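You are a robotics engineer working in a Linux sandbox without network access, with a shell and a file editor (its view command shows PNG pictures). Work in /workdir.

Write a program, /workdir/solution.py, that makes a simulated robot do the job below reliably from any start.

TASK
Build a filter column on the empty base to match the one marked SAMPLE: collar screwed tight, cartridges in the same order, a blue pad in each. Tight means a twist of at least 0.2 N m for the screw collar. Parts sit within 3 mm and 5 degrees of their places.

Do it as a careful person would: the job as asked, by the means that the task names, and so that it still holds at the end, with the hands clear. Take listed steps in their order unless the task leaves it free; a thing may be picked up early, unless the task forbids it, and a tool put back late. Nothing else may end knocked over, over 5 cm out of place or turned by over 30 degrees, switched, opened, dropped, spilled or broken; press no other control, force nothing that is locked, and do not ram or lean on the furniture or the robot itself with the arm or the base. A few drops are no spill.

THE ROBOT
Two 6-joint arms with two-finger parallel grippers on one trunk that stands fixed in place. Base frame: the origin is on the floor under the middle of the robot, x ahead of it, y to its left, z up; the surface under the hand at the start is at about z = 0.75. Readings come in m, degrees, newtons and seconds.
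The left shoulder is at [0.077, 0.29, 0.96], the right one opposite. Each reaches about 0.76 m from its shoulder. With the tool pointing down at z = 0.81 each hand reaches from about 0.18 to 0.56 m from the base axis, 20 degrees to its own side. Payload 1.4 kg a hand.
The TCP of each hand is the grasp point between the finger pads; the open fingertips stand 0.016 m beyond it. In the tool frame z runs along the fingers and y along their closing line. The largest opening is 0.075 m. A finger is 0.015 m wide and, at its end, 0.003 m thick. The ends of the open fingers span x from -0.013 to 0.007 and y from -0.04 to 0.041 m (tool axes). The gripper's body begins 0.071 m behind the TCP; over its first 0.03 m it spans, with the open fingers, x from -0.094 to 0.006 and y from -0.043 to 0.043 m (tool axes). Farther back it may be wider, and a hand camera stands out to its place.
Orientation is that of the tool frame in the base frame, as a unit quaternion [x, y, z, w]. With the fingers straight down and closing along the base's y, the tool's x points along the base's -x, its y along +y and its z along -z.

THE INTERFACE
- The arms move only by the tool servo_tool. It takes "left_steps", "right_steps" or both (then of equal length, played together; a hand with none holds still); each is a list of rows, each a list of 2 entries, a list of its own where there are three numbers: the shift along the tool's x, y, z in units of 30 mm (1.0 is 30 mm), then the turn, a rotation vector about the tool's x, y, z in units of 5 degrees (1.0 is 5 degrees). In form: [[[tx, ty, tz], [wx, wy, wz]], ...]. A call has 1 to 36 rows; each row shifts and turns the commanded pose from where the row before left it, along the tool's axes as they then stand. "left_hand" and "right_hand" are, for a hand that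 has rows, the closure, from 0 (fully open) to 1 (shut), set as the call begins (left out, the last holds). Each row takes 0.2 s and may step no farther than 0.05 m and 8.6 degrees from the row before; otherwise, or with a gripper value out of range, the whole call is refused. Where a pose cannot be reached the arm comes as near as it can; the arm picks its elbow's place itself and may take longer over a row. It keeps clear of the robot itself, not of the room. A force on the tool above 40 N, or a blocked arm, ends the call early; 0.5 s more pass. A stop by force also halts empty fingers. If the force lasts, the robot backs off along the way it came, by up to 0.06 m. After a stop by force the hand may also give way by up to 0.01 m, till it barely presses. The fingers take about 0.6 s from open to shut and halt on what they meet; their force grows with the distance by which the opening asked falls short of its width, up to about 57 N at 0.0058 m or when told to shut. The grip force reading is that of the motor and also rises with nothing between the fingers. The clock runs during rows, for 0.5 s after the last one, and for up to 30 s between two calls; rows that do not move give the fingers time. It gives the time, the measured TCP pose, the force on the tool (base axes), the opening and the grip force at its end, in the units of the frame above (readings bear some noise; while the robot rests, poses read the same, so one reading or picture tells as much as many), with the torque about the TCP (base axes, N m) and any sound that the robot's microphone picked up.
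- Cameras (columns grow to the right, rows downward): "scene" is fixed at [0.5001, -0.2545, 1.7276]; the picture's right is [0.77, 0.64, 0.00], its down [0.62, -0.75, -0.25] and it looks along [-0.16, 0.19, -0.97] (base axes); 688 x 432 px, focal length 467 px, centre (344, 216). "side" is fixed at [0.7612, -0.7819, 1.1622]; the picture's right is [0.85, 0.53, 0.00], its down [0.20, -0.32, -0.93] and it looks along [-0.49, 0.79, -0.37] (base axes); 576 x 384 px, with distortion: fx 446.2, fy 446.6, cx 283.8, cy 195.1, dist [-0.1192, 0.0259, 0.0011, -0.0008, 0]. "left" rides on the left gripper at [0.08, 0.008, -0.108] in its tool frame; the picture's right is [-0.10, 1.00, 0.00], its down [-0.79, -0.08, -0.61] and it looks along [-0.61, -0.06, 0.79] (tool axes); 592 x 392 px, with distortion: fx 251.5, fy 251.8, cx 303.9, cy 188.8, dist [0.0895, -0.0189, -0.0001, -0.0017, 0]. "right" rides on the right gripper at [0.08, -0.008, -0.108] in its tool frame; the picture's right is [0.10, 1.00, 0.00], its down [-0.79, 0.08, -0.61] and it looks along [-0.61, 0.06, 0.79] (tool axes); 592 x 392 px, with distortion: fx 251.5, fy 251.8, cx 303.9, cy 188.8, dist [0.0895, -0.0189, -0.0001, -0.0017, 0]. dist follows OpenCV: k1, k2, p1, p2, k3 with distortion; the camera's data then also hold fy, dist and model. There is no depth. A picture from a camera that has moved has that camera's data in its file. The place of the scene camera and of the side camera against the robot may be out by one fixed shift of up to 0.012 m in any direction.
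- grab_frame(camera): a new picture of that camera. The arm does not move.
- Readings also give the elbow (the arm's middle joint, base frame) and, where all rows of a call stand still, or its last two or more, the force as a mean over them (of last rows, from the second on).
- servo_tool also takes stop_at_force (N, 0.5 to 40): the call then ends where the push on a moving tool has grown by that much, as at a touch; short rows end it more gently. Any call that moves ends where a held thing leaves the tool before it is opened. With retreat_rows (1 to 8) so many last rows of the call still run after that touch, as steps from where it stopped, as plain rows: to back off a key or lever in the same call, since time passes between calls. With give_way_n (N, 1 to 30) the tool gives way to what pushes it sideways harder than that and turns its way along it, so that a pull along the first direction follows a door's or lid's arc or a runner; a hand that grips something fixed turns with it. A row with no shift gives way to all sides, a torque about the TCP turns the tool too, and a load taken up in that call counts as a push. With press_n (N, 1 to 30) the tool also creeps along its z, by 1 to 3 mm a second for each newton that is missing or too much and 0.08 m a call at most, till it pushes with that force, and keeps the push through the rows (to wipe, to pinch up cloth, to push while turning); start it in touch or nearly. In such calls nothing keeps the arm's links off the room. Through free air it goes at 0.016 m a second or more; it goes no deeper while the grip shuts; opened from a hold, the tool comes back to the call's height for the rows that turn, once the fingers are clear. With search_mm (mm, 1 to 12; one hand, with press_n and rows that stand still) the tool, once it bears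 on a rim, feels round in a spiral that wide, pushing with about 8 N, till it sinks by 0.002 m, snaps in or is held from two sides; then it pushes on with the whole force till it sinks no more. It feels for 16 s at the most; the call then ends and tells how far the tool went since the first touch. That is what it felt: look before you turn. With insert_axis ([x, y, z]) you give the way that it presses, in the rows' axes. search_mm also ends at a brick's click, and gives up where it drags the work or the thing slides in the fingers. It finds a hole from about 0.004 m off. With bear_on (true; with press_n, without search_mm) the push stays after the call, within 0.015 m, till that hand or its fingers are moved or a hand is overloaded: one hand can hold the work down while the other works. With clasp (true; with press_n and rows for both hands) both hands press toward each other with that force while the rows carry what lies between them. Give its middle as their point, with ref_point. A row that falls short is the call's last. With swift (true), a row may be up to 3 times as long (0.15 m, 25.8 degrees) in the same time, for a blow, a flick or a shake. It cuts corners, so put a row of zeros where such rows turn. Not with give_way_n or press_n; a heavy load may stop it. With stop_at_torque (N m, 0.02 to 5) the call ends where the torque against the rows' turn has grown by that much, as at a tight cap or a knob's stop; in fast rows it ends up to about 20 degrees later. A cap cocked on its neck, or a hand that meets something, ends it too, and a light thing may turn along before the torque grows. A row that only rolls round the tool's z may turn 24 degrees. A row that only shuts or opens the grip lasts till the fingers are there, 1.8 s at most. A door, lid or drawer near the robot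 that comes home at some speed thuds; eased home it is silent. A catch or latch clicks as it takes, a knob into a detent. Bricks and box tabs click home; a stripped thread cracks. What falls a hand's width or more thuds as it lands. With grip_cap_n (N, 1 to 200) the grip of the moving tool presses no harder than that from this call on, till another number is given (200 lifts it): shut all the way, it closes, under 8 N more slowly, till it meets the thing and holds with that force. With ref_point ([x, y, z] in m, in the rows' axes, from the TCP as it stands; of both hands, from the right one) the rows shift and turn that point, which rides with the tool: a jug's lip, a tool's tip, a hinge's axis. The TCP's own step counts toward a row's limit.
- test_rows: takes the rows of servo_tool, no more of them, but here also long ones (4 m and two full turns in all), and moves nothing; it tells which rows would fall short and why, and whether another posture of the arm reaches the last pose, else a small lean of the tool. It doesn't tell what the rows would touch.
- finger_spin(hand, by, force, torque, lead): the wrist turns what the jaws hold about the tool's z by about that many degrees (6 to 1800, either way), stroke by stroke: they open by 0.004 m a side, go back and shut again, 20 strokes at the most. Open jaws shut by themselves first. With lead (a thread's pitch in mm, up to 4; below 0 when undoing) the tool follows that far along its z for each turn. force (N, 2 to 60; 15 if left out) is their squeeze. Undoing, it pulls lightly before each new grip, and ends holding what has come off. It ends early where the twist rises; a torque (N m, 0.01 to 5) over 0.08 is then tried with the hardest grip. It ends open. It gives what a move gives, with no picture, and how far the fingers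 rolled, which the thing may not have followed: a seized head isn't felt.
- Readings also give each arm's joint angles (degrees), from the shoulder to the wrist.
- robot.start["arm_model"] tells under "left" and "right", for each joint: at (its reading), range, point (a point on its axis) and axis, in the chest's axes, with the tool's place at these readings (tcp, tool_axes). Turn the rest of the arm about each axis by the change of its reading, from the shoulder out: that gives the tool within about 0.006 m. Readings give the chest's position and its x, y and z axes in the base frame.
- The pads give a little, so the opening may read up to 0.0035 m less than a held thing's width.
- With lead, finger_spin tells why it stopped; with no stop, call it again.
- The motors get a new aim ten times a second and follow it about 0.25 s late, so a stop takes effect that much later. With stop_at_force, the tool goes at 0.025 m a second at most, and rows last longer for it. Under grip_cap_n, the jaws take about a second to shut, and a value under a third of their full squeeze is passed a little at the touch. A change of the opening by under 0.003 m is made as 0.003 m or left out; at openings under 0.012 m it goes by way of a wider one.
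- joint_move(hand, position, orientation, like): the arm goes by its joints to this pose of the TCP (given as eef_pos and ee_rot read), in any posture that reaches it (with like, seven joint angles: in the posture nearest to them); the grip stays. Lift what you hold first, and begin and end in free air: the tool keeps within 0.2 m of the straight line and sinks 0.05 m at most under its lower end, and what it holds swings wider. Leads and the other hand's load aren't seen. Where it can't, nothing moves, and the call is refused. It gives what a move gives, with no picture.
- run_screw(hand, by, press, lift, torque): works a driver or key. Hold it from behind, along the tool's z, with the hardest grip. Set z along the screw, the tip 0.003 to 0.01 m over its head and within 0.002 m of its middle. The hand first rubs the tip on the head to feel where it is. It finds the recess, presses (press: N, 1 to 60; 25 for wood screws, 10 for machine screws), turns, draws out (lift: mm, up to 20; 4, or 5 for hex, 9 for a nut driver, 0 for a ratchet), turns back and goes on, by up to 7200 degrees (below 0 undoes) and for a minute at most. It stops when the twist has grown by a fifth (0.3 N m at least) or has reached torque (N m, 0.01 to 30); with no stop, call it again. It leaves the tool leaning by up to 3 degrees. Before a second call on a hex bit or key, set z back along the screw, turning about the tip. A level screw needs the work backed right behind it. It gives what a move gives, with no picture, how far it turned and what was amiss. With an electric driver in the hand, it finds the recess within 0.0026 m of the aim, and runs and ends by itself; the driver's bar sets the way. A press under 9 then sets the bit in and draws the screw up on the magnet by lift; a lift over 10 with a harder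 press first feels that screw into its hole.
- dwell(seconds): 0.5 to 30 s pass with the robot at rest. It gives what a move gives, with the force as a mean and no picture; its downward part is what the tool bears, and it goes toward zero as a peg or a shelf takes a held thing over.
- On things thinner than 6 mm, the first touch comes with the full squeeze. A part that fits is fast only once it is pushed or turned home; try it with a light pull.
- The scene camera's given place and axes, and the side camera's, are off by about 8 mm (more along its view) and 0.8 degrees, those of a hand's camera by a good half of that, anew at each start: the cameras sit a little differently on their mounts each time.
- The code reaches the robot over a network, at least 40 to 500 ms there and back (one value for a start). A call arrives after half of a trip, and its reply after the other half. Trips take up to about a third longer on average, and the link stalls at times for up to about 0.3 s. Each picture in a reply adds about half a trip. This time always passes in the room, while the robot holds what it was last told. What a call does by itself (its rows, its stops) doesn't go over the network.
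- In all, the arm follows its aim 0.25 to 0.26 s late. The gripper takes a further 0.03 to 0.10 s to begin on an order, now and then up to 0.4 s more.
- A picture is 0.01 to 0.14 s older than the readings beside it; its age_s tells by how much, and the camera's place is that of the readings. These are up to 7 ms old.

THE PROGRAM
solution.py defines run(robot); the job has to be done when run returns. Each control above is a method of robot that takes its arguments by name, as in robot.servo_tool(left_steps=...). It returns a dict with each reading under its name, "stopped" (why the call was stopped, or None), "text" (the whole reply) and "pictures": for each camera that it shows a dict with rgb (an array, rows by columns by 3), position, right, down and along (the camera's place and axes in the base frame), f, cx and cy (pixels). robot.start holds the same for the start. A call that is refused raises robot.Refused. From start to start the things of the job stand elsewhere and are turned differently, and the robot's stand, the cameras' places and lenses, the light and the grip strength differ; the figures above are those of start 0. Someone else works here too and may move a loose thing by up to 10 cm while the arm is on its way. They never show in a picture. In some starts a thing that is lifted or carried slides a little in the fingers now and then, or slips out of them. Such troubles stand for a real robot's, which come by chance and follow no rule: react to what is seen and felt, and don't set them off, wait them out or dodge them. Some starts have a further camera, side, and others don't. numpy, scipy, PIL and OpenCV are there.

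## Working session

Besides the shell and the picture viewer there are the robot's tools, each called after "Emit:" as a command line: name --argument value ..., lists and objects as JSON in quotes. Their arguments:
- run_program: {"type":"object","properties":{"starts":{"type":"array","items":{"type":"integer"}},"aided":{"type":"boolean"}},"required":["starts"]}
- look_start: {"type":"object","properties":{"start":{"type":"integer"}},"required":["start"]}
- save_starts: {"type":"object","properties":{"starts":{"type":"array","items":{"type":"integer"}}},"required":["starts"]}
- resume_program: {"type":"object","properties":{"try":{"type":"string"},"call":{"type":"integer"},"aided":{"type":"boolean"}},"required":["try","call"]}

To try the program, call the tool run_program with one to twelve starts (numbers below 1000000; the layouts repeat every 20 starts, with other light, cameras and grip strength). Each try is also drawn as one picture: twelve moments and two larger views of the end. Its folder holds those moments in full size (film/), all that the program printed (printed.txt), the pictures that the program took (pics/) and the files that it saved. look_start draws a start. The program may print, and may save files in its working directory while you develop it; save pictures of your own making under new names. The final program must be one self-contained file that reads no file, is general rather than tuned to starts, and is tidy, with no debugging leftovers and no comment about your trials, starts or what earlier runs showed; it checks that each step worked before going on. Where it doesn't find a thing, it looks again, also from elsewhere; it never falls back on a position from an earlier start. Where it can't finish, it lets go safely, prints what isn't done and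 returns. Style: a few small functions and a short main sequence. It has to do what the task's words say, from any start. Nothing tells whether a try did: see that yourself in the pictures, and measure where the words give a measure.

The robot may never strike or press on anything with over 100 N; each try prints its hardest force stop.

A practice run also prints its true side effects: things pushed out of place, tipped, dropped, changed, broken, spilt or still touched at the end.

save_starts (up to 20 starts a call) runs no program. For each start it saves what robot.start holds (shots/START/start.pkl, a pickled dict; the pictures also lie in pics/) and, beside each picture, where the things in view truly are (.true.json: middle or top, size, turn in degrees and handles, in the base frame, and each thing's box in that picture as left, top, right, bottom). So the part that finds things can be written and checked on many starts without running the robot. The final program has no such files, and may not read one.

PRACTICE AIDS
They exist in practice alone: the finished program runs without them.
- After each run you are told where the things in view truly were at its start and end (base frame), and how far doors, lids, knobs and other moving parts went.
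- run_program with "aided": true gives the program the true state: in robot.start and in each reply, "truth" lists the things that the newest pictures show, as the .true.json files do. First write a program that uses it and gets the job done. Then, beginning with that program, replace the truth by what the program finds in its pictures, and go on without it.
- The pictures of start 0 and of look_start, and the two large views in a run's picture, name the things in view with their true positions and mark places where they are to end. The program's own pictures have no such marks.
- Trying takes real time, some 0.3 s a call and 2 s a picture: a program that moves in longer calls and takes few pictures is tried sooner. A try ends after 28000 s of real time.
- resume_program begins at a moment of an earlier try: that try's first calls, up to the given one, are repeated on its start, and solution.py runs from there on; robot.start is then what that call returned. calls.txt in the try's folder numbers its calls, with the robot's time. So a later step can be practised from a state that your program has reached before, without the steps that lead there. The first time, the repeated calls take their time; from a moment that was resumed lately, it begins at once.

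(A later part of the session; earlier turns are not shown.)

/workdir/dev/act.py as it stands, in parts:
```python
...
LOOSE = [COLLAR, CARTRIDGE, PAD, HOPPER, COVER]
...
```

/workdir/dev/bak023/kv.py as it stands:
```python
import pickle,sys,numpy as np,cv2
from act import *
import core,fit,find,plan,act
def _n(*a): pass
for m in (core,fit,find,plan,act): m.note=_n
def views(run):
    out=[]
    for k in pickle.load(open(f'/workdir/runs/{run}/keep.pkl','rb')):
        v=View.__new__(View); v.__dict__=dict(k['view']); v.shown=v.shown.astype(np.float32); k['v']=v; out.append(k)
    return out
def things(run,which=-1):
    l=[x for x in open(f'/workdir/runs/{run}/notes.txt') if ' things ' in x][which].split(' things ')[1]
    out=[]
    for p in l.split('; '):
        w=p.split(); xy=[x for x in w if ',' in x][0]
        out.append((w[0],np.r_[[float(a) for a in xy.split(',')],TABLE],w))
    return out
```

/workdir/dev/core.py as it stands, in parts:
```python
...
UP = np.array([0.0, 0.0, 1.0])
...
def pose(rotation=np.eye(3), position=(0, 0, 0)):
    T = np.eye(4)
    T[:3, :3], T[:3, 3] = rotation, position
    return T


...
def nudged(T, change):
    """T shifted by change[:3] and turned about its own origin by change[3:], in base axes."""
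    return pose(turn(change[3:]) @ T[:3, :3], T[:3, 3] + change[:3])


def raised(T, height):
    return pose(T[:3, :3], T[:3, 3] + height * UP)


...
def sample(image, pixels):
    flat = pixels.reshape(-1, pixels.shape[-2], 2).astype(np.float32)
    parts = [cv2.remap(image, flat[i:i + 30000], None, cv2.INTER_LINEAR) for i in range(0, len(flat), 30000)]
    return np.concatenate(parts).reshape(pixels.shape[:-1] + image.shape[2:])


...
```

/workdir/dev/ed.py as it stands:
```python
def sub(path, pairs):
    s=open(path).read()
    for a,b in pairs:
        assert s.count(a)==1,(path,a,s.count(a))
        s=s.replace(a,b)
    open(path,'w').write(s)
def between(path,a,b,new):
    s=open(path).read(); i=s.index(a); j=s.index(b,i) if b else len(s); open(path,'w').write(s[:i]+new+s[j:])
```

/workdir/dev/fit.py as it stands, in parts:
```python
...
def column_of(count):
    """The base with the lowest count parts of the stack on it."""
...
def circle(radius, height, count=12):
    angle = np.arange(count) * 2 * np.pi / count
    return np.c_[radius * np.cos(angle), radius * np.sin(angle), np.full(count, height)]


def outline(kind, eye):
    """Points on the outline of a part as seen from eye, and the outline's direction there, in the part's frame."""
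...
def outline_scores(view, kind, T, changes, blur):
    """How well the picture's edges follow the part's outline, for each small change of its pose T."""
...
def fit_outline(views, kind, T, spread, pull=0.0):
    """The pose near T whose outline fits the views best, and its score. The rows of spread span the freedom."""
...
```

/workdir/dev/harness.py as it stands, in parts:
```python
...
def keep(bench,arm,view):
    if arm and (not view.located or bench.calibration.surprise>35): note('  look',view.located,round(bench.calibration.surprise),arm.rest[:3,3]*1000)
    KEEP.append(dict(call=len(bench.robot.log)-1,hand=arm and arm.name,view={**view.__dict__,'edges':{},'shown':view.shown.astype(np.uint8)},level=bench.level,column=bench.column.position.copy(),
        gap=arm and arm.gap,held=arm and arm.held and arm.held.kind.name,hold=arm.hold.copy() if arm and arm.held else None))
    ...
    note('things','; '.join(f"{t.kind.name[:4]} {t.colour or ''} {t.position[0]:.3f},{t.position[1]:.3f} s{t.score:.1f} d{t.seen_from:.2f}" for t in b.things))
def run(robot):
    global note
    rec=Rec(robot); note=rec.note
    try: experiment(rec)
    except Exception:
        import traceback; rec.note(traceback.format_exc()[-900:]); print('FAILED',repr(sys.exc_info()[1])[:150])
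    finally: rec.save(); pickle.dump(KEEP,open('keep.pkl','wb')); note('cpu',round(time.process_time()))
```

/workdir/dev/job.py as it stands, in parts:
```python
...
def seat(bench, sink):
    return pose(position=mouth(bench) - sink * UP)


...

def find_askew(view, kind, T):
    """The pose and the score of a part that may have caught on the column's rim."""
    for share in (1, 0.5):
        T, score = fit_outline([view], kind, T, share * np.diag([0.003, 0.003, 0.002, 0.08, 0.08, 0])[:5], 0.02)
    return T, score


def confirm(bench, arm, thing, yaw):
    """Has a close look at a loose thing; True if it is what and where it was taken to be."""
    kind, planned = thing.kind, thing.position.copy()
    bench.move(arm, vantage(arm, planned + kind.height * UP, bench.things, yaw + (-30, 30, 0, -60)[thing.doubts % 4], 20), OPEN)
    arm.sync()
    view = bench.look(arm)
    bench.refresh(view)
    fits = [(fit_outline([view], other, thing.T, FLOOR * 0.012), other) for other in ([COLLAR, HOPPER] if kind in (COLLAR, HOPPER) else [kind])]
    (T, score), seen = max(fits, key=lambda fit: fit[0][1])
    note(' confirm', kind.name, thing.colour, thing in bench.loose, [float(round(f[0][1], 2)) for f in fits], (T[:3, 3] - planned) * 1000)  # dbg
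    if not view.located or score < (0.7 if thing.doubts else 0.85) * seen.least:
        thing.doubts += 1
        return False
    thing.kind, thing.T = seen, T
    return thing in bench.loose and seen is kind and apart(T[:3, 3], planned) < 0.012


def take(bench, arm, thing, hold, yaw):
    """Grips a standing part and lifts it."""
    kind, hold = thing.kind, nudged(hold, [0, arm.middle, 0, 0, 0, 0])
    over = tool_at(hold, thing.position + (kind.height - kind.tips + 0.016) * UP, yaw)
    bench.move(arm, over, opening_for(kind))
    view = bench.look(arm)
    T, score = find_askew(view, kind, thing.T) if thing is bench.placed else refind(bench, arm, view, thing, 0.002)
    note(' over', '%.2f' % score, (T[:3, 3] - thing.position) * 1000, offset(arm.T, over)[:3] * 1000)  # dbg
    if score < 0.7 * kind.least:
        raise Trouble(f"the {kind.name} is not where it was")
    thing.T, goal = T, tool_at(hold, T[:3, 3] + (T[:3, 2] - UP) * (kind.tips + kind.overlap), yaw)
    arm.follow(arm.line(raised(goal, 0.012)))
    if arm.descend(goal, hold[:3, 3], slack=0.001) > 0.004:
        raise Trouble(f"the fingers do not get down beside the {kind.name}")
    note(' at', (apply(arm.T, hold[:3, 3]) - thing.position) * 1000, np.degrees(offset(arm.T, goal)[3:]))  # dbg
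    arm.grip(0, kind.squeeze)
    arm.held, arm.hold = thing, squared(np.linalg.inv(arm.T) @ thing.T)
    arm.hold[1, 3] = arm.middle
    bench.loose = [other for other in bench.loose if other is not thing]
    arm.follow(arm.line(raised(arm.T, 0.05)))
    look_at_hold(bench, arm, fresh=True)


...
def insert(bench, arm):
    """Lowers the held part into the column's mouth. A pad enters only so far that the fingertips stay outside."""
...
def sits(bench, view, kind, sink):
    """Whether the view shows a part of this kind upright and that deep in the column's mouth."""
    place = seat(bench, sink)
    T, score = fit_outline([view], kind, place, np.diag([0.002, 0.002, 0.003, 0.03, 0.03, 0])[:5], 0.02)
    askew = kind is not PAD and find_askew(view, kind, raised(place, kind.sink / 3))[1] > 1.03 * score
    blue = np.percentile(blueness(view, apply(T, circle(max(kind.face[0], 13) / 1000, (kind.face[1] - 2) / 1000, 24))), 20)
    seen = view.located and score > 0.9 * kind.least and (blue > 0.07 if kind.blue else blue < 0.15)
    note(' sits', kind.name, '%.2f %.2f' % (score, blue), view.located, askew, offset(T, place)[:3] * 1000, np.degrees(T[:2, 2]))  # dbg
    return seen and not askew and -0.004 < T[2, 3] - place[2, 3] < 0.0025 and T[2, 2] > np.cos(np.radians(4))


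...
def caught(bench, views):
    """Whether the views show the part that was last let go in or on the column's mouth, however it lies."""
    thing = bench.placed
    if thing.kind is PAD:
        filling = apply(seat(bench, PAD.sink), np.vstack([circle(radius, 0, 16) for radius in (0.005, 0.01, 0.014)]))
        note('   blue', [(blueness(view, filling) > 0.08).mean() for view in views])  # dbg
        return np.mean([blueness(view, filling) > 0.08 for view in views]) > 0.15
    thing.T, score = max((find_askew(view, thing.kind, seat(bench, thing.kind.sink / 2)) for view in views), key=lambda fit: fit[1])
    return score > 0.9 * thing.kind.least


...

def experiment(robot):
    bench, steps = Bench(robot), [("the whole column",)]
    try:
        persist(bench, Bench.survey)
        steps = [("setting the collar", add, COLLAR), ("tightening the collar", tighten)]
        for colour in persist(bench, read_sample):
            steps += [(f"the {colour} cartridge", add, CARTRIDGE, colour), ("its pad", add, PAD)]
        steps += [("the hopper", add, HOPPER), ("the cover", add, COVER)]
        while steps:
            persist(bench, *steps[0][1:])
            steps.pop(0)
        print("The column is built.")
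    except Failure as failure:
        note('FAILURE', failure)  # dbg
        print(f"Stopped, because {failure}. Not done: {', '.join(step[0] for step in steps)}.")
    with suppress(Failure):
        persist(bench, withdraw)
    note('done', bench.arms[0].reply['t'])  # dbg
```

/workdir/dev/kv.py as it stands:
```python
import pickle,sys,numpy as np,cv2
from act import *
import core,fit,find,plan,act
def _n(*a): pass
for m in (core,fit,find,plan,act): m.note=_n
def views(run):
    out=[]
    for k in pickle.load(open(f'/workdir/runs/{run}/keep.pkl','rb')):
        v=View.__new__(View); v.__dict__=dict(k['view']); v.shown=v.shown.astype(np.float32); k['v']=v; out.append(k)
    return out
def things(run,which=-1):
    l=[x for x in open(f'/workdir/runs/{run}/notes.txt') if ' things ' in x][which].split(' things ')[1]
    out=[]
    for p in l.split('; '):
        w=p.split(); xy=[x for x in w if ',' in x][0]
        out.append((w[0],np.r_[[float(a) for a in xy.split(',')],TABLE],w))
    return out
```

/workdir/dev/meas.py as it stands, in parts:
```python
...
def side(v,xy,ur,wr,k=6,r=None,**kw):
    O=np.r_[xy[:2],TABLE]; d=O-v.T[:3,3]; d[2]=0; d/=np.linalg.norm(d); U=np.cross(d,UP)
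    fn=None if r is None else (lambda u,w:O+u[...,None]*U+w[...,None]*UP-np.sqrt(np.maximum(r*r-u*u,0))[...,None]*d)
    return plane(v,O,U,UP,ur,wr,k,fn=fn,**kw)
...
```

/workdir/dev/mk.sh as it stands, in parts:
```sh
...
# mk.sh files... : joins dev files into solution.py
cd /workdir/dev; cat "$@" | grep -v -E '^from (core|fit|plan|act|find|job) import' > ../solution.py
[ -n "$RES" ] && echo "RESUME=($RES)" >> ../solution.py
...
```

Emit:
run_program --starts '[139,65,72]'

```text
start 139: the program ran to its end; ended at 1643 s after 897 calls; force stops 0; side effects: none; picture: runs/032_start139/film.png
truly, at the start (base frame, m): column base middle [0.513, -0.119, 0.778], turned -92.0 degrees; quartz cartridge middle [0.417, -0.385, 0.772], turned 173.0 degrees; strainer pad middle [0.343, 0.09, 0.754], turned -93.0 degrees; carbon cartridge middle [0.503, -0.409, 0.772], turned 20.0 degrees; strainer pad middle [0.438, 0.073, 0.754], turned 75.0 degrees; porcelain cartridge middle [0.467, -0.274, 0.772], turned 149.0 degrees; strainer pad middle [0.579, 0.063, 0.754], turned 132.0 degrees; granite cartridge middle [0.355, -0.216, 0.772], turned 171.0 degrees; strainer pad middle [0.38, 0.192, 0.754], turned 17.0 degrees; filling hopper middle [0.447, -0.012, 0.769], turned 157.0 degrees; dust cover middle [0.349, -0.121, 0.762], turned -4.0 degrees; screw collar middle [0.342, -0.018, 0.761], turned -117.0 degrees; sample column middle [0.489, 0.174, 0.88], turned -84.0 degrees; porcelain sand sachet middle [0.625, -0.39, 0.758]; small bag middle [0.7, -0.267, 0.753], turned -94.0 degrees
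truly, at the end (base frame, m): column base middle [0.513, -0.119, 0.778], turned -92.0 degrees; quartz cartridge middle [0.512, -0.119, 0.832], turned -164.0 degrees; strainer pad middle [0.513, -0.118, 0.84], turned -129.0 degrees; carbon cartridge middle [0.513, -0.118, 0.868], turned 53.0 degrees; strainer pad middle [0.512, -0.118, 0.876], turned 35.0 degrees; porcelain cartridge middle [0.513, -0.118, 0.904], turned 168.0 degrees; strainer pad middle [0.512, -0.118, 0.948], turned 149.0 degrees; granite cartridge middle [0.513, -0.117, 0.94], turned 170.0 degrees; strainer pad middle [0.512, -0.118, 0.912], turned -34.0 degrees; filling hopper middle [0.513, -0.117, 0.973], turned 139.0 degrees; dust cover middle [0.514, -0.117, 0.997], turned -14.0 degrees; screw collar middle [0.513, -0.119, 0.807], turned 39.0 degrees; sample column middle [0.489, 0.174, 0.88], turned -84.0 degrees; porcelain sand sachet middle [0.625, -0.39, 0.758]
truly, parts that move: lamp button slides from 0 (shut) to 3 (open) mm: -0 at the start, -0 to -0 on the way, -0 at the end; lamp head turns from 0 (shut) to 45 (open) degrees: -0 at the start, -0 to -0 on the way, -0 at the end
Mishap: the cartridge does not sit in its place.
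Mishap: the hopper does not sit in its place.
Mishap: the cover does not sit in its place.
The column is built.

start 65: the program ran to its end; ended at 1013 s after 465 calls; force stops 0; side effects: none; picture: runs/032_start65/film.png
truly, at the start (base frame, m): column base middle [0.484, -0.029, 0.778], turned 66.0 degrees; quartz cartridge middle [0.417, -0.22, 0.772], turned -121.0 degrees; strainer pad middle [0.449, 0.127, 0.754], turned 142.0 degrees; carbon cartridge middle [0.396, -0.15, 0.772], turned 175.0 degrees; strainer pad middle [0.366, 0.13, 0.754], turned 121.0 degrees; porcelain cartridge middle [0.479, -0.326, 0.772], turned 33.0 degrees; strainer pad middle [0.57, 0.104, 0.754], turned -117.0 degrees; granite cartridge middle [0.507, -0.182, 0.772], turned -142.0 degrees; strainer pad middle [0.435, 0.266, 0.754], turned -38.0 degrees; filling hopper middle [0.36, -0.029, 0.769], turned 89.0 degrees; dust cover middle [0.587, -0.224, 0.762], turned 107.0 degrees; screw collar middle [0.366, 0.047, 0.761], turned -86.0 degrees; sample column middle [0.545, 0.205, 0.88], turned -90.0 degrees
truly, at the end (base frame, m): column base middle [0.483, -0.03, 0.778], turned 64.0 degrees; quartz cartridge middle [0.482, -0.03, 0.832], turned -62.0 degrees; strainer pad middle [0.449, 0.127, 0.754], turned 142.0 degrees; carbon cartridge middle [0.48, -0.032, 0.872], turned -177.0 degrees; strainer pad middle [0.483, -0.029, 0.84], turned 96.0 degrees; porcelain cartridge middle [0.479, -0.326, 0.772], turned 33.0 degrees; strainer pad middle [0.57, 0.104, 0.754], turned -117.0 degrees; granite cartridge middle [0.507, -0.182, 0.772], turned -142.0 degrees; strainer pad middle [0.435, 0.266, 0.754], turned -38.0 degrees; filling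 hopper middle [0.36, -0.029, 0.769], turned 89.0 degrees; dust cover middle [0.587, -0.224, 0.762], turned 107.0 degrees; screw collar middle [0.483, -0.03, 0.807], turned 36.0 degrees; sample column middle [0.545, 0.205, 0.88], turned -90.0 degrees
truly, parts that move: lamp button slides from 0 (shut) to 3 (open) mm: -0 at the start, -0 to -0 on the way, -0 at the end
Mishap: the collar is not where it was.
Mishap: the cartridge does not sit in its place.
Stopped, because no black cartridge was found within reach. Not done: the black cartridge, its pad, the yellow cartridge, its pad, the white cartridge, its pad, the hopper, the cover.

start 72: the program ran to its end; ended at 1702 s after 910 calls; force stops 0; side effects: none; picture: runs/032_start72/film.png
truly, at the start (base frame, m): column base middle [0.589, -0.092, 0.778], turned -69.0 degrees; quartz cartridge middle [0.377, -0.324, 0.772], turned -178.0 degrees; strainer pad middle [0.495, 0.054, 0.754], turned 20.0 degrees; carbon cartridge middle [0.38, -0.221, 0.772], turned 102.0 degrees; strainer pad middle [0.362, 0.341, 0.754], turned -33.0 degrees; porcelain cartridge middle [0.524, -0.227, 0.772], turned 128.0 degrees; strainer pad middle [0.568, 0.129, 0.754], turned 63.0 degrees; granite cartridge middle [0.449, -0.16, 0.772], turned -116.0 degrees; strainer pad middle [0.374, 0.279, 0.754], turned -17.0 degrees; filling hopper middle [0.484, 0.138, 0.769], turned -104.0 degrees; dust cover middle [0.455, -0.061, 0.762], turned 5.0 degrees; screw collar middle [0.381, 0.052, 0.761], turned 69.0 degrees; sample column middle [0.488, 0.272, 0.88], turned -70.0 degrees
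truly, at the end (base frame, m): column base middle [0.588, -0.092, 0.778], turned -70.0 degrees; quartz cartridge middle [0.588, -0.092, 0.832], turned -144.0 degrees; strainer pad middle [0.589, -0.092, 0.876], turned 1.0 degrees; carbon cartridge middle [0.589, -0.092, 0.868], turned 113.0 degrees; strainer pad middle [0.589, -0.093, 0.84], turned -57.0 degrees; porcelain cartridge middle [0.589, -0.092, 0.904], turned 148.0 degrees; strainer pad middle [0.589, -0.092, 0.948], turned 20.0 degrees; granite cartridge middle [0.589, -0.091, 0.94], turned -116.0 degrees; strainer pad middle [0.588, -0.092, 0.912], turned -56.0 degrees; filling hopper middle [0.589, -0.091, 0.973], turned -130.0 degrees; dust cover middle [0.589, -0.092, 0.997], turned -45.0 degrees; screw collar middle [0.588, -0.092, 0.807], turned -141.0 degrees; sample column middle [0.488, 0.272, 0.88], turned -70.0 degrees
truly, parts that move: lamp button slides from 0 (shut) to 3 (open) mm: -0 at the start, -0 to -0 on the way, -0 at the end; lamp head turns from 0 (shut) to 45 (open) degrees: -0 at the start, -0 to -0 on the way, -0 at the end
Mishap: the cartridge is not where it was.
Mishap: the cartridge does not sit in its place.
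Mishap: the cover does not sit in its place.
The column is built.
```

```bash
cd /workdir/runs; grep -A70 'INJECTED bad cartridge' 032_start65/notes.txt | grep -vE '   d |band|refind' | cut -c1-125 | sed -n '4,24p'; cd ../dev; cat > q.py <<'E'
from ov import *
import re,time
np.set_printoptions(precision=1,suppress=True)
def wide(v,kind,T):
    for share in (1,.5): T,s=fit_outline([v],kind,T,share*np.diag([0.003,0.003,0.002,0.08,0.08,0])[:5],0.02)
    return T,s
def seeded(v,kind,S):
    lean=kind.sink/(2*kind.foot); out=circle(1,0,16)
    ch=np.vstack([np.c_[-d*out+kind.sink/2*UP,lean*np.cross(UP,out)] for d in (0.002,0.004,0.006)])
    best=ch[outline_scores(v,kind,S,ch,1.6).argmax()]
    return fit_outline([v],kind,nudged(S,best),np.diag([0.002,0.002,0.0015,0.04,0.04,0])[:5],0.02)
KS={k.name:k for k in LOOSE}
for run in ('032_start65','032_start72','032_start139','031_start72','031_start65'):
  K={k['call']:k for k in views(run)}; inj=None
  for l in open(f'/workdir/runs/{run}/notes.txt'):
    if 'INJECTED bad' in l: inj=l.split()[-1]
    if ' insert ' in l: inj=None
    m=re.match(r'\[(\d+)\]\s+sits (\w+)',l)
    if not m or m[2]=='pad' or int(m[1]) not in K or (m[2]!=inj and run!='032_start72'): continue
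    k=K.pop(int(m[1])); v=k['v']; kind=KS[m[2]]; S=pose(position=k['column']+(column_of(k['level']).height-kind.sink)*UP)
    a=fit_outline([v],kind,S,np.diag([0.002,0.002,0.003,0.03,0.03,0])[:5],0.02); b=wide(v,kind,raised(S,kind.sink/2)); c=seeded(v,kind,S)
    print(run,m[1],kind.name,inj==kind.name,'%.2f %.2f %.2f'%(a[1],b[1],c[1]),np.degrees(b[0][:2,2]),np.degrees(c[0][:2,2]),(c[0]-S)[:3,3]*1000)
E
python3 q.py
```

```text
[343]   released at [2.77 4.64 0.09]
[348]  sits cartridge 0.71 -0.02 True True [0.63 1.59 0.4 ] [-1.31  0.15]
[350]  sits cartridge 0.45 -0.03 True True [ 0.21 -0.22 -5.04] [-0.12  0.43]
[354]  sits cartridge 0.51 -0.06 True True [0.61 0.02 4.09] [-0.54 -0.85]
[359]  sits cartridge 0.54 -0.05 True False [0.99 0.04 2.81] [0.48 1.33]
[359] TROUBLE the cartridge does not sit in its place
[405]  sits cartridge 0.44 -0.03 True True [ 0.2  -0.17 -4.58] [-0.48  0.18]
[405]  sits cartridge 0.52 -0.05 True False [-0.28 -0.18  4.92] [0.06 0.78]
[405]  sits cartridge 0.54 -0.05 True True [0.28 0.3  3.39] [0.48 1.03]
[457] FAILURE no black cartridge was found within reach
[465] done 1001.4
[465] cpu 100
032_start65 348 cartridge True 0.71 0.92 1.04 [-4.8 -8.3] [-11.6 -10.5] [0.5 0.6 5.6]
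032_start65 350 cartridge True 0.45 0.59 0.91 [-5.3 -2.9] [-13.4 -12.5] [2.  2.  4.9]
032_start65 354 cartridge True 0.51 0.60 0.68 [-3.1 -2.3] [ 6.9 -9.4] [-2.9  2.1  5.6]
032_start65 359 cartridge True 0.54 0.54 0.83 [0.8 1.6] [-12.5 -12.9] [2.2 2.3 3.8]
032_start65 405 cartridge True 0.54 0.58 0.86 [ 5.9 -0.5] [-12.5 -12.3] [2.  2.1 3.9]
032_start72 66 collar False 2.36 2.35 2.31 [-1.  -0.5] [-0.3 -0.1] [-1.2 -0.6  1.3]
032_start72 211 collar False 0.73 0.69 0.64 [2.5 0.4] [5.4 1. ] [-4.5 -4.9  1.5]
032_start72 286 cartridge False 1.58 1.58 1.11 [-0.2 -0.3] [-7.3 -4.6] [3.2 1.9 1.9]
032_start72 391 cartridge True 0.80 1.31 1.31 [-9.6 -8.5] [-9.5 -8.7] [2.5 2.5 4.9]
032_start72 393 cartridge True 0.60 0.92 0.96 [-7.6 -8.9] [-9.9 -9.2] [2.6 2.7 5.1]
032_start72 397 cartridge True 0.59 0.62 0.79 [-2.8 -3.5] [-11.2  -7.7] [2.3 2.  5.7]
032_start72 401 cartridge True 0.69 1.01 1.01 [-7.8 -9.2] [-10.2  -9.8] [3.4 2.7 4.8]
032_start72 440 cartridge True 0.71 0.88 1.02 [ -1.4 -10. ] [-10.   -9.5] [3.1 2.6 4.9]
032_start72 503 cartridge False 1.26 1.25 0.71 [-0.3 -0.1] [10.8  3.8] [-4.7 -1.6  3. ]
032_start72 569 cartridge False 1.47 1.47 0.95 [-0.  -0.3] [4.1 7.6] [-3.  -3.3  1.6]
032_start72 645 cartridge False 1.18 1.18 0.76 [-0.2 -0.7] [-8.5 -6.3] [1.2 0.1 4. ]
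032_start72 759 hopper True 2.68 2.68 2.04 [1.  0.9] [ 2.1 -0.7] [-5.3  0.7  2.3]
032_start72 791 cover True 1.75 1.81 1.81 [ 3.8 -2.9] [ 4.  -2.8] [-4.2  0.7  3.2]
032_start72 793 cover True 1.51 1.52 1.48 [-1.5 -2.6] [-2.2 -2.7] [-0.4  1.4  2.6]
032_start72 796 cover True 1.41 1.42 1.38 [2.5 0.6] [2.8 1.7] [ 0.6 -0.9  1.5]
032_start72 800 cover True 1.51 1.52 1.50 [-1.3 -2.2] [-1.8 -2.4] [-0.3  1.4  2.5]
032_start72 838 cover True 1.59 1.59 1.56 [-0.4 -2.2] [-1.4 -2.3] [-0.8  1.4  2.5]
032_start72 902 cover False 2.25 2.25 2.12 [-0.2  0.1] [1.1 0.4] [-1.7 -0.9  1.3]
032_start139 300 cartridge True 0.89 1.29 1.28 [-11.2  -7.5] [-11.3  -7.3] [0.4 2.1 5.7]
032_start139 302 cartridge True 0.73 1.01 1.13 [-10.4  -7.2] [-14.3  -8.4] [3.5 3.1 5. ]
032_start139 307 cartridge True 0.55 0.59 1.04 [ 2.9 -0.3] [-11.8  -9.9] [2.8 3.5 4.7]
032_start139 311 cartridge True 0.70 1.16 1.29 [-11.   -7.4] [-14.1  -8.3] [4.  2.7 4.2]
032_start139 351 cartridge True 0.78 1.31 1.30 [-13.6  -9.3] [-13.8  -9. ] [3.7 3.1 4.4]
032_start139 617 hopper True 1.86 2.13 2.21 [ 6.6 -8.9] [  6.5 -10.4] [-1.3  3.8  3. ]
032_start139 619 hopper True 1.79 2.61 2.54 [  7.3 -10.3] [  7.6 -10.2] [1.2 4.1 2. ]
032_start139 623 hopper True 0.91 2.98 2.98 [  6.3 -11.8] [  6.3 -11.8] [0.4 3.  3.8]
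032_start139 627 hopper True 2.12 2.50 2.44 [  7.3 -10.3] [  7.6 -10.4] [1.  4.1 2.1]
032_start139 662 hopper True 2.03 2.54 2.48 [  7.2 -10.1] [  7.6 -10. ] [1.2 4.  2. ]
032_start139 760 cover True 1.47 1.78 1.78 [ 8.2 -7.6] [ 8.8 -7.2] [-4.3  2.6  2.2]
032_start139 762 cover True 1.44 1.58 1.54 [ 2.2 -5.7] [ 3.  -5.6] [-2.1  2.3  2.5]
032_start139 767 cover True 1.10 1.55 0.98 [ 6.  -3.9] [-4.7 -0.7] [1.4 0.6 2.5]
032_start139 771 cover True 1.40 1.54 1.50 [ 1.2 -6.7] [ 3.7 -4.4] [-2.3  2.   2.4]
032_start139 807 cover True 1.36 1.53 1.41 [ 1.4 -5.7] [ 4.6 -3.5] [-3.2  1.5  2.6]
031_start72 343 cartridge True 0.84 1.23 1.24 [-9.8 -9.2] [-9.9 -9.4] [3.  1.7 5. ]
031_start72 647 hopper True 2.60 2.61 1.31 [1.1 1. ] [9.7 7.1] [-1.6 -0.7  3.8]
031_start72 723 cover True 1.69 1.74 1.75 [ 3.6 -4.4] [ 4.2 -4.3] [-4.8  1.3  3.1]
031_start72 725 cover True 1.60 1.62 1.60 [-2.4 -3.3] [-2.7 -3.2] [-0.6  1.3  2.6]
031_start72 729 cover True 1.37 1.38 1.02 [ 2.5 -0.7] [-4.   4.9] [ 1.7 -0.7  3. ]
031_start65 319 cartridge True 0.81 1.11 1.11 [-7.4 -9.2] [ -6.6 -10.1] [0.3 1.1 4.5]
031_start65 786 hopper True 0.98 2.26 2.23 [16.5 -6.6] [16.4 -6.2] [-3.1  2.8  3.9]
031_start65 788 hopper True 0.97 2.63 2.63 [17.8 -8.5] [17.5 -8. ] [-2.8  3.5  4.3]
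031_start65 791 hopper True 0.86 2.22 2.21 [16.8 -8.7] [16.7 -9. ] [-2.2  3.   4.3]
031_start65 795 hopper True 0.94 2.63 2.63 [17.8 -8.5] [17.6 -8.1] [-3.2  3.3  4.6]
031_start65 836 hopper True 0.87 2.63 2.60 [17.7 -8.4] [17.4 -8. ] [-3.2  3.2  4.7]
031_start65 1128 cover True 1.47 1.85 1.76 [ 9.  -7.9] [ 5.6 -8. ] [-2.6  2.2  2.7]
031_start65 1130 cover True 1.24 1.39 1.27 [ 3.3 -5.7] [-2.3 -5.8] [0.8 0.9 3.2]
```

```bash
cd /workdir/dev; cat > /tmp/e.py <<'E'
import sys; sys.path.insert(0,'/workdir/dev')
from ed import *
between('job.py','def find_askew(','def confirm(','''def find_askew(bench, view, kind):
    """The pose and the score of a part that has caught on the column's rim, with its foot dipping in on one side."""
    out, place = circle(1, 0, 16), seat(bench, kind.sink / 2)
    leans = np.vstack([np.c_[-shift * out, kind.sink / (2 * kind.foot) * np.cross(UP, out)] for shift in (0.002, 0.004, 0.006)])
    best = leans[outline_scores(view, kind, place, leans, 1.6).argmax()]
    return fit_outline([view], kind, nudged(place, best), np.diag([0.002, 0.002, 0.0015, 0.04, 0.04, 0])[:5], 0.02)


''')
sub('job.py',[("find_askew(view, kind, thing.T)","find_askew(bench, view, kind)"),
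("find_askew(view, kind, raised(place, kind.sink / 3))","find_askew(bench, view, kind)"),
("find_askew(view, thing.kind, seat(bench, thing.kind.sink / 2))","find_askew(bench, view, thing.kind)")])
E
python3 /tmp/e.py; sed -n '1,/^class Arm/p' core.py
```

```text
from contextlib import suppress
from copy import copy
from itertools import islice

import cv2
import numpy as np
from scipy.spatial import cKDTree
from scipy.spatial.transform import Rotation

TABLE = 0.75
HANDS = ("right", "left")
UP = np.array([0.0, 0.0, 1.0])


class Trouble(Exception):
    """A step that went wrong and may be tried again."""


class Failure(Exception):
    """A step that cannot be done."""


# ---------------------------------------------------------------- geometry

def turn(vector):
    return Rotation.from_rotvec(vector).as_matrix()


def turn_of(matrix):
    return Rotation.from_matrix(matrix.reshape(-1, 3, 3)).as_rotvec().reshape(matrix.shape[:-1])


def pose(rotation=np.eye(3), position=(0, 0, 0)):
    T = np.eye(4)
    T[:3, :3], T[:3, 3] = rotation, position
    return T


def apply(T, points):
    return points @ np.swapaxes(T[..., :3, :3], -1, -2) + (T[:3, 3] if T.ndim == 2 else T[..., None, :3, 3])


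def nudged(T, change):
    """T shifted by change[:3] and turned about its own origin by change[3:], in base axes."""
    return pose(turn(change[3:]) @ T[:3, :3], T[:3, 3] + change[:3])


def raised(T, height):
    return pose(T[:3, :3], T[:3, 3] + height * UP)


def offset(T, start):
    """The change that takes start to T."""
    relative = T[..., :3, :3] @ np.swapaxes(start[..., :3, :3], -1, -2)
    return np.concatenate([T[..., :3, 3] - start[..., :3, 3], turn_of(relative)], -1)


def cross_matrix(v):
    return np.cross(np.eye(3), v[..., None, :])


def tool_axes(yaw, pitch):
    """Fingers down, leaning by pitch toward the heading yaw (degrees); they close level."""
    return turn(np.radians([0, 0, yaw])) @ turn(np.radians([0, -pitch, 0])) @ np.diag([-1.0, 1.0, -1.0])


def eased(count):
    """Shares of a way, in count steps that begin and end gently."""
    share = np.arange(1, count + 1) / count
    return share ** 2 * (3 - 2 * share)


def peak_shift(before, at, after):
    return 0.5 * (after - before) / np.maximum(2 * at - after - before, 1e-9)


# ---------------------------------------------------------------- pictures

class View:
    """A picture and the pose of its camera (x right, y down, z along)."""

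    def __init__(self, picture):
        self.rgb = np.ascontiguousarray(picture["rgb"])
        axes = np.array([picture["right"], picture["down"], picture["along"]]).T
        self.given = self.T = pose(Rotation.from_matrix(axes).as_matrix(), picture["position"])
        self.f = np.array([picture["f"], picture.get("fy", picture["f"])], float)
        self.centre = np.array([picture["cx"], picture["cy"]], float)
        self.dist = np.array(picture.get("dist", np.zeros(5)), float)
        self.edges, self.shown, self.corners = {}, np.ones(self.rgb.shape[:2], np.float32), None

    def hide(self, points):
        """Leaves out the part of the picture that the hull of these points covers."""
        cv2.fillConvexPoly(self.shown, cv2.convexHull(self.project(points).round().astype(np.int32)), 0)

    def project(self, points):
        """Pixels of points; those behind or far beside the camera land outside the picture."""
        local = (points - self.T[:3, 3]) @ self.T[:3, :3]
        x, y = (np.clip(local[..., i] / np.maximum(local[..., 2], 1e-4), -1.4, 1.4) for i in (0, 1))
        k1, k2, p1, p2, k3 = self.dist
        r2 = x * x + y * y
        gain = 1 + r2 * (k1 + r2 * (k2 + r2 * k3))
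        bent = [x * gain + 2 * p1 * x * y + p2 * (r2 + 2 * x * x), y * gain + p1 * (r2 + 2 * y * y) + 2 * p2 * x * y]
        return np.stack(bent, -1) * self.f + self.centre

    def rays(self, pixels):
        normal = ((pixels - self.centre) / self.f).reshape(-1, 1, 2)
        straight = cv2.undistortPointsIter(normal, np.eye(3), self.dist, None, None, (3, 20, 1e-7))[:, 0]
        return np.c_[straight, np.ones(len(straight))]

    def inside(self, pixels, margin=1):
        return ((pixels > margin) & (pixels < np.array(self.rgb.shape[1::-1]) - 1 - margin)).all(-1)


def sample(image, pixels):
    flat = pixels.reshape(-1, pixels.shape[-2], 2).astype(np.float32)
    parts = [cv2.remap(image, flat[i:i + 30000], None, cv2.INTER_LINEAR) for i in range(0, len(flat), 30000)]
    return np.concatenate(parts).reshape(pixels.shape[:-1] + image.shape[2:])


def on_table(T, rays, height=TABLE):
    way = rays @ T[:3, :3].T
    return T[:3, 3] + way * ((height - T[2, 3]) / np.minimum(way[:, 2:], -1e-3))


def from_above(view, reach, step):
    """A grid of points on the table around the camera, their colours in the view, and which of them it shows."""
    low = np.maximum(view.T[:2, 3] - reach, [0.2, -0.9])
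    high = np.maximum(np.minimum(view.T[:2, 3] + reach, [1.1, 0.6]), low + 0.05)
    x, y = np.meshgrid(np.arange(low[0], high[0], step), np.arange(low[1], high[1], step), indexing="ij")
    points = np.stack([x, y, np.full_like(x, TABLE)], -1)
    pixels = view.project(points)
    return points, sample(view.rgb.astype(np.float32), pixels), view.inside(pixels)


def cloth_corners(view, reach):
    """Rays to the points where the triangles of the table cloth meet."""
    step = 0.0012
    points, colours, seen = from_above(view, reach, step)
    x, y, grey = points[..., 0], points[..., 1], cv2.cvtColor(colours, cv2.COLOR_RGB2GRAY)
    seen = cv2.erode(seen.astype(np.uint8), np.ones((15, 15)), borderValue=0) > 0
    u, v = np.mgrid[-11:12, -11:12]
    ring = (u * u + v * v) * np.exp(-(u * u + v * v) / 28.0)
    ring, angle = ring / ring.sum(), 3 * np.arctan2(u, v)
    mean, square, cos, sin = (cv2.filter2D(image, -1, kernel) for image, kernel in (
        (grey, ring), (grey * grey, ring), (grey, ring * np.cos(angle)), (grey, ring * np.sin(angle))))
    score = 2 * (cos ** 2 + sin ** 2) / (np.maximum(square - mean ** 2, 0) + 25)
    i, j = np.nonzero(seen & (score > 0.6) & (score == cv2.dilate(score, np.ones((9, 9)))))
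    if not len(i):
        return np.zeros((0, 3))
    points = np.c_[x[i, j] + step * peak_shift(score[i - 1, j], score[i, j], score[i + 1, j]),
                   y[i, j] + step * peak_shift(score[i, j - 1], score[i, j], score[i, j + 1]), np.full(len(i), TABLE)]
    local = apply(np.linalg.inv(view.T), points)
    return local / local[:, 2:]


def corner_errors(T, rays, points):
    """Misfit of rays and table points in units of its noise, and its derivatives by the camera's pose."""
    way = points - T[:3, 3]
    local = way @ T[:3, :3]
    normal = local[:, :2] / local[:, 2:]
    slope = np.concatenate([np.tile(np.eye(2), (len(way), 1, 1)), -normal[..., None]], 2) / local[:, 2, None, None]
    slope = slope @ T[:3, :3].T
    noise = 0.0003 ** 2 * slope[..., :2] @ np.swapaxes(slope[..., :2], 1, 2) + 0.0006 ** 2 * np.eye(2)
    whiten = np.linalg.inv(np.linalg.cholesky(noise))
    error = (whiten @ (normal - rays[:, :2])[..., None])[..., 0]
    return error, whiten @ np.concatenate([-slope, slope @ cross_matrix(way)], 2)


def softened(error, slope):
    """Errors and derivatives as flat least squares terms, with little weight on outliers."""
    weight = 1 / np.sqrt(1 + (error ** 2).sum(1) / 4)
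    return (error * weight[:, None]).ravel(), (slope * weight[:, None, None]).reshape(-1, slope.shape[-1])


def match_corners(guess, spread, rays, corners):
    """Pairs rays with the map's corners. The cloth repeats, but its waviness tells the repeats apart."""
    tree, prior, hits = cKDTree(corners), np.linalg.inv(spread), on_table(guess, rays)
    company = (np.minimum(cKDTree(hits).query_ball_point(hits, 0.045, return_length=True), 7)
               + 0.6 * np.minimum(tree.query_ball_point(hits, 0.06, return_length=True), 14))
    seed = np.argmin(np.linalg.norm(hits - guess[:3, 3], axis=1) - 0.03 * company)
    order = np.argsort(np.linalg.norm(hits - hits[seed], axis=1))
    vague = np.sqrt(np.diag(spread)[:3].max()) > 0.004 or np.sqrt(np.diag(spread)[3:].max()) > 0.015

    def improved(T, i, j, soft=True):
        for _ in range(2):
            error, slope = corner_errors(T, rays[i], corners[j])
            error, slope = softened(error, slope) if soft else (error.ravel(), slope.reshape(-1, 6))
            T = nudged(T, -np.linalg.solve(slope.T @ slope + prior, slope.T @ error + prior @ offset(T, guess)))
        return T

    found = []
    for start in tree.query_ball_point(hits[seed], 0.07) if vague else [None]:
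        T = guess if start is None else improved(guess, [seed], [start], soft=False)
        for count in (5, 9, 16, 30, 60, 120, 999, 999):
            distance, j = tree.query(on_table(T, rays[order[:count]]))
            i, j = order[:count][distance < 0.008], j[distance < 0.008]
            T = improved(T, i, j) if len(i) > 1 else T
        if len(i) >= 10:
            found.append((np.exp(-(corner_errors(T, rays[i], corners[j])[0] ** 2).sum(1) / 4).sum(), T, i, j))
    if not found:
        return None
    score, T, i, j = max(found, key=lambda entry: entry[0])
    rivals = [other[0] for other in found if np.linalg.norm(other[1][:3, 3] - T[:3, 3]) > 0.01]
    rival = max(rivals, default=np.inf if not vague else 0)
    sure = score > 0.55 * len(i) and (not rivals or score > 1.35 * rival) or score > max(0.3 * len(i), 1.6 * rival, 20)
    return (T, i, j) if sure else None


class Calibration:
    """A Kalman filter over the errors of the scene camera and of both arms, fed by sights of the cloth."""

    SLACK = np.array([0.0005] * 3 + [0.0015] * 3)
    DOUBT = np.diag([0.01] * 3 + [0.04] * 3) ** 2

    def __init__(self):
        arm = np.r_[np.radians([0.6, 0.8, 0.8, 2.5, 2.5, 2.5]),            # joint zeros
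                    [0.002] * 3, np.radians([1.0, 1.0, 0.3]),               # the arm's foot
                    np.radians([0.0, 0.1, 0.1, 0.5, 0.5, 0.5]) + 1e-6,      # sag for each N m
                    np.radians([0.15] * 6),                                 # play
                    [0.004] * 3, np.radians([0.5] * 3)]                     # camera mount
        self.x = np.zeros(66)
        self.spread = np.diag(np.r_[[0.012] * 3, np.radians([1.0] * 3), arm, arm] ** 2)
        self.slot = {"right": slice(6, 36), "left": slice(36, 66)}
        self.scene = self.rays = None
        self.surprise = 0  # dbg

    def map_from(self, scene):
        self.scene, self.rays = scene, scene.corners

    def scene_pose(self, change=0):
        return nudged(self.scene.given, self.x[:6] + change)

    def absorb(self, design, error, gate=np.inf):
        """The update for whitened errors that change with x by design, unless they are beyond belief."""
        weight = np.linalg.inv(design @ self.spread @ design.T + np.eye(len(error)))
        self.surprise = error @ weight @ error  # dbg
        if error @ weight @ error > gate:
            return False
        gain = self.spread @ design.T @ weight
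        self.x -= gain @ error
        self.spread = self.spread - gain @ design @ self.spread
        self.spread = (self.spread + self.spread.T) / 2
        return True

    def fix_map(self):
        self.absorb(np.eye(6, 66) * 1e5, np.zeros(6))

    def refit(self, view):
        """Sets an earlier view right on the map as it is now."""
        match = match_corners(view.T, self.DOUBT, view.corners, on_table(self.scene_pose(), self.rays))
        view.T = match[0] if match else view.T

    def locate(self, arm, view):
        """Sets the true pose of a hand camera's view and learns from it. False if the cloth did not tell."""
        view.T, by_arm = arm.camera_pose(view)
        design = np.zeros((12, 66))
        design[:6, self.slot[arm.name]], design[6:, :6] = by_arm, np.eye(6)
        slack = np.diag(self.SLACK ** 2)
        rays = view.corners = cloth_corners(view, min(0.7, 4 * (view.T[2, 3] - TABLE)))
        corners = on_table(self.scene_pose(), self.rays)
        spread = design[:6] @ self.spread @ design[:6].T + 4 * slack + self.spread[:6, :6]
        if len(rays) < 10:
            return False
        match = match_corners(view.T, spread, rays, corners) or match_corners(view.T, spread + self.DOUBT, rays, corners)
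        if match is None:
            return False
        T, i, j = match
        error, slope = corner_errors(T, rays[i], corners[j])
        moves = np.stack([on_table(self.scene_pose(1e-4 * e), self.rays[j]) - corners[j] for e in np.eye(6)], -1) / 1e-4
        error, slope = softened(error, np.concatenate([slope, -slope[..., :3] @ moves], 2))
        basis, slope = np.linalg.qr(slope)
        error = basis.T @ error - slope[:, :6] @ offset(T, view.T)
        whiten = np.linalg.inv(np.linalg.cholesky(np.eye(12) + slope[:, :6] @ slack @ slope[:, :6].T))
        before = self.x.copy()
        if not self.absorb(whiten @ slope @ design, whiten @ error, gate=60):
            view.T = T
            return True
        change = design @ (self.x - before)
        rest = -slack @ slope[:, :6].T @ whiten.T @ whiten @ (error + slope @ change)
        view.T = nudged(view.T, change[:6] + rest)
        return True


# ---------------------------------------------------------------- arms

class Arm:
```

```bash
cd /workdir/dev; cat > final.sh <<'E'
#!/bin/bash
# builds the tidy solution.py
cd /workdir/dev; python3 - <<'P'
import re
s=open('head.txt').read()
for f in 'core fit find plan act job'.split():
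    t=''.join(l for l in open(f+'.py') if not l.rstrip().endswith('# dbg') and not re.match(r'from (core|fit|find|plan|act|job) import',l))
    s+=t.strip('\n')+'\n\n\n'
s=s.replace('def experiment(','def run(').rstrip()+'\n'
open('../solution.py','w').write(s)
P
python3 -m py_compile ../solution.py && python3 names.py ../solution.py; wc -l ../solution.py; grep -n 'note\|dbg\|keep(' ../solution.py
E
chmod +x final.sh; cat > head.txt <<'E'
"""Builds a filter column on the empty base to match the sample.

The hand cameras locate themselves on the patterned table cloth, which corrects the soft arms' readings.
Parts are found by colour and outline. Each is gripped, seen in the fingers, lowered into place and checked there.
"""
E
./final.sh; cp ../solution.py final_v1.py; cat > res.py <<'E'
"""res.py RUNPREFIX: mishaps of a batch"""
import glob,sys,re
for p in sorted(glob.glob(f'/workdir/runs/{sys.argv[1]}_start*')):
    print(p.split('/')[-1],open(p+'/printed.txt').read().replace('\n',' | ')[:300])
E
./mk.sh core.py fit.py find.py plan.py act.py harness.py job.py
```

```text
undefined set() unused ['run']
1614 ../solution.py
```

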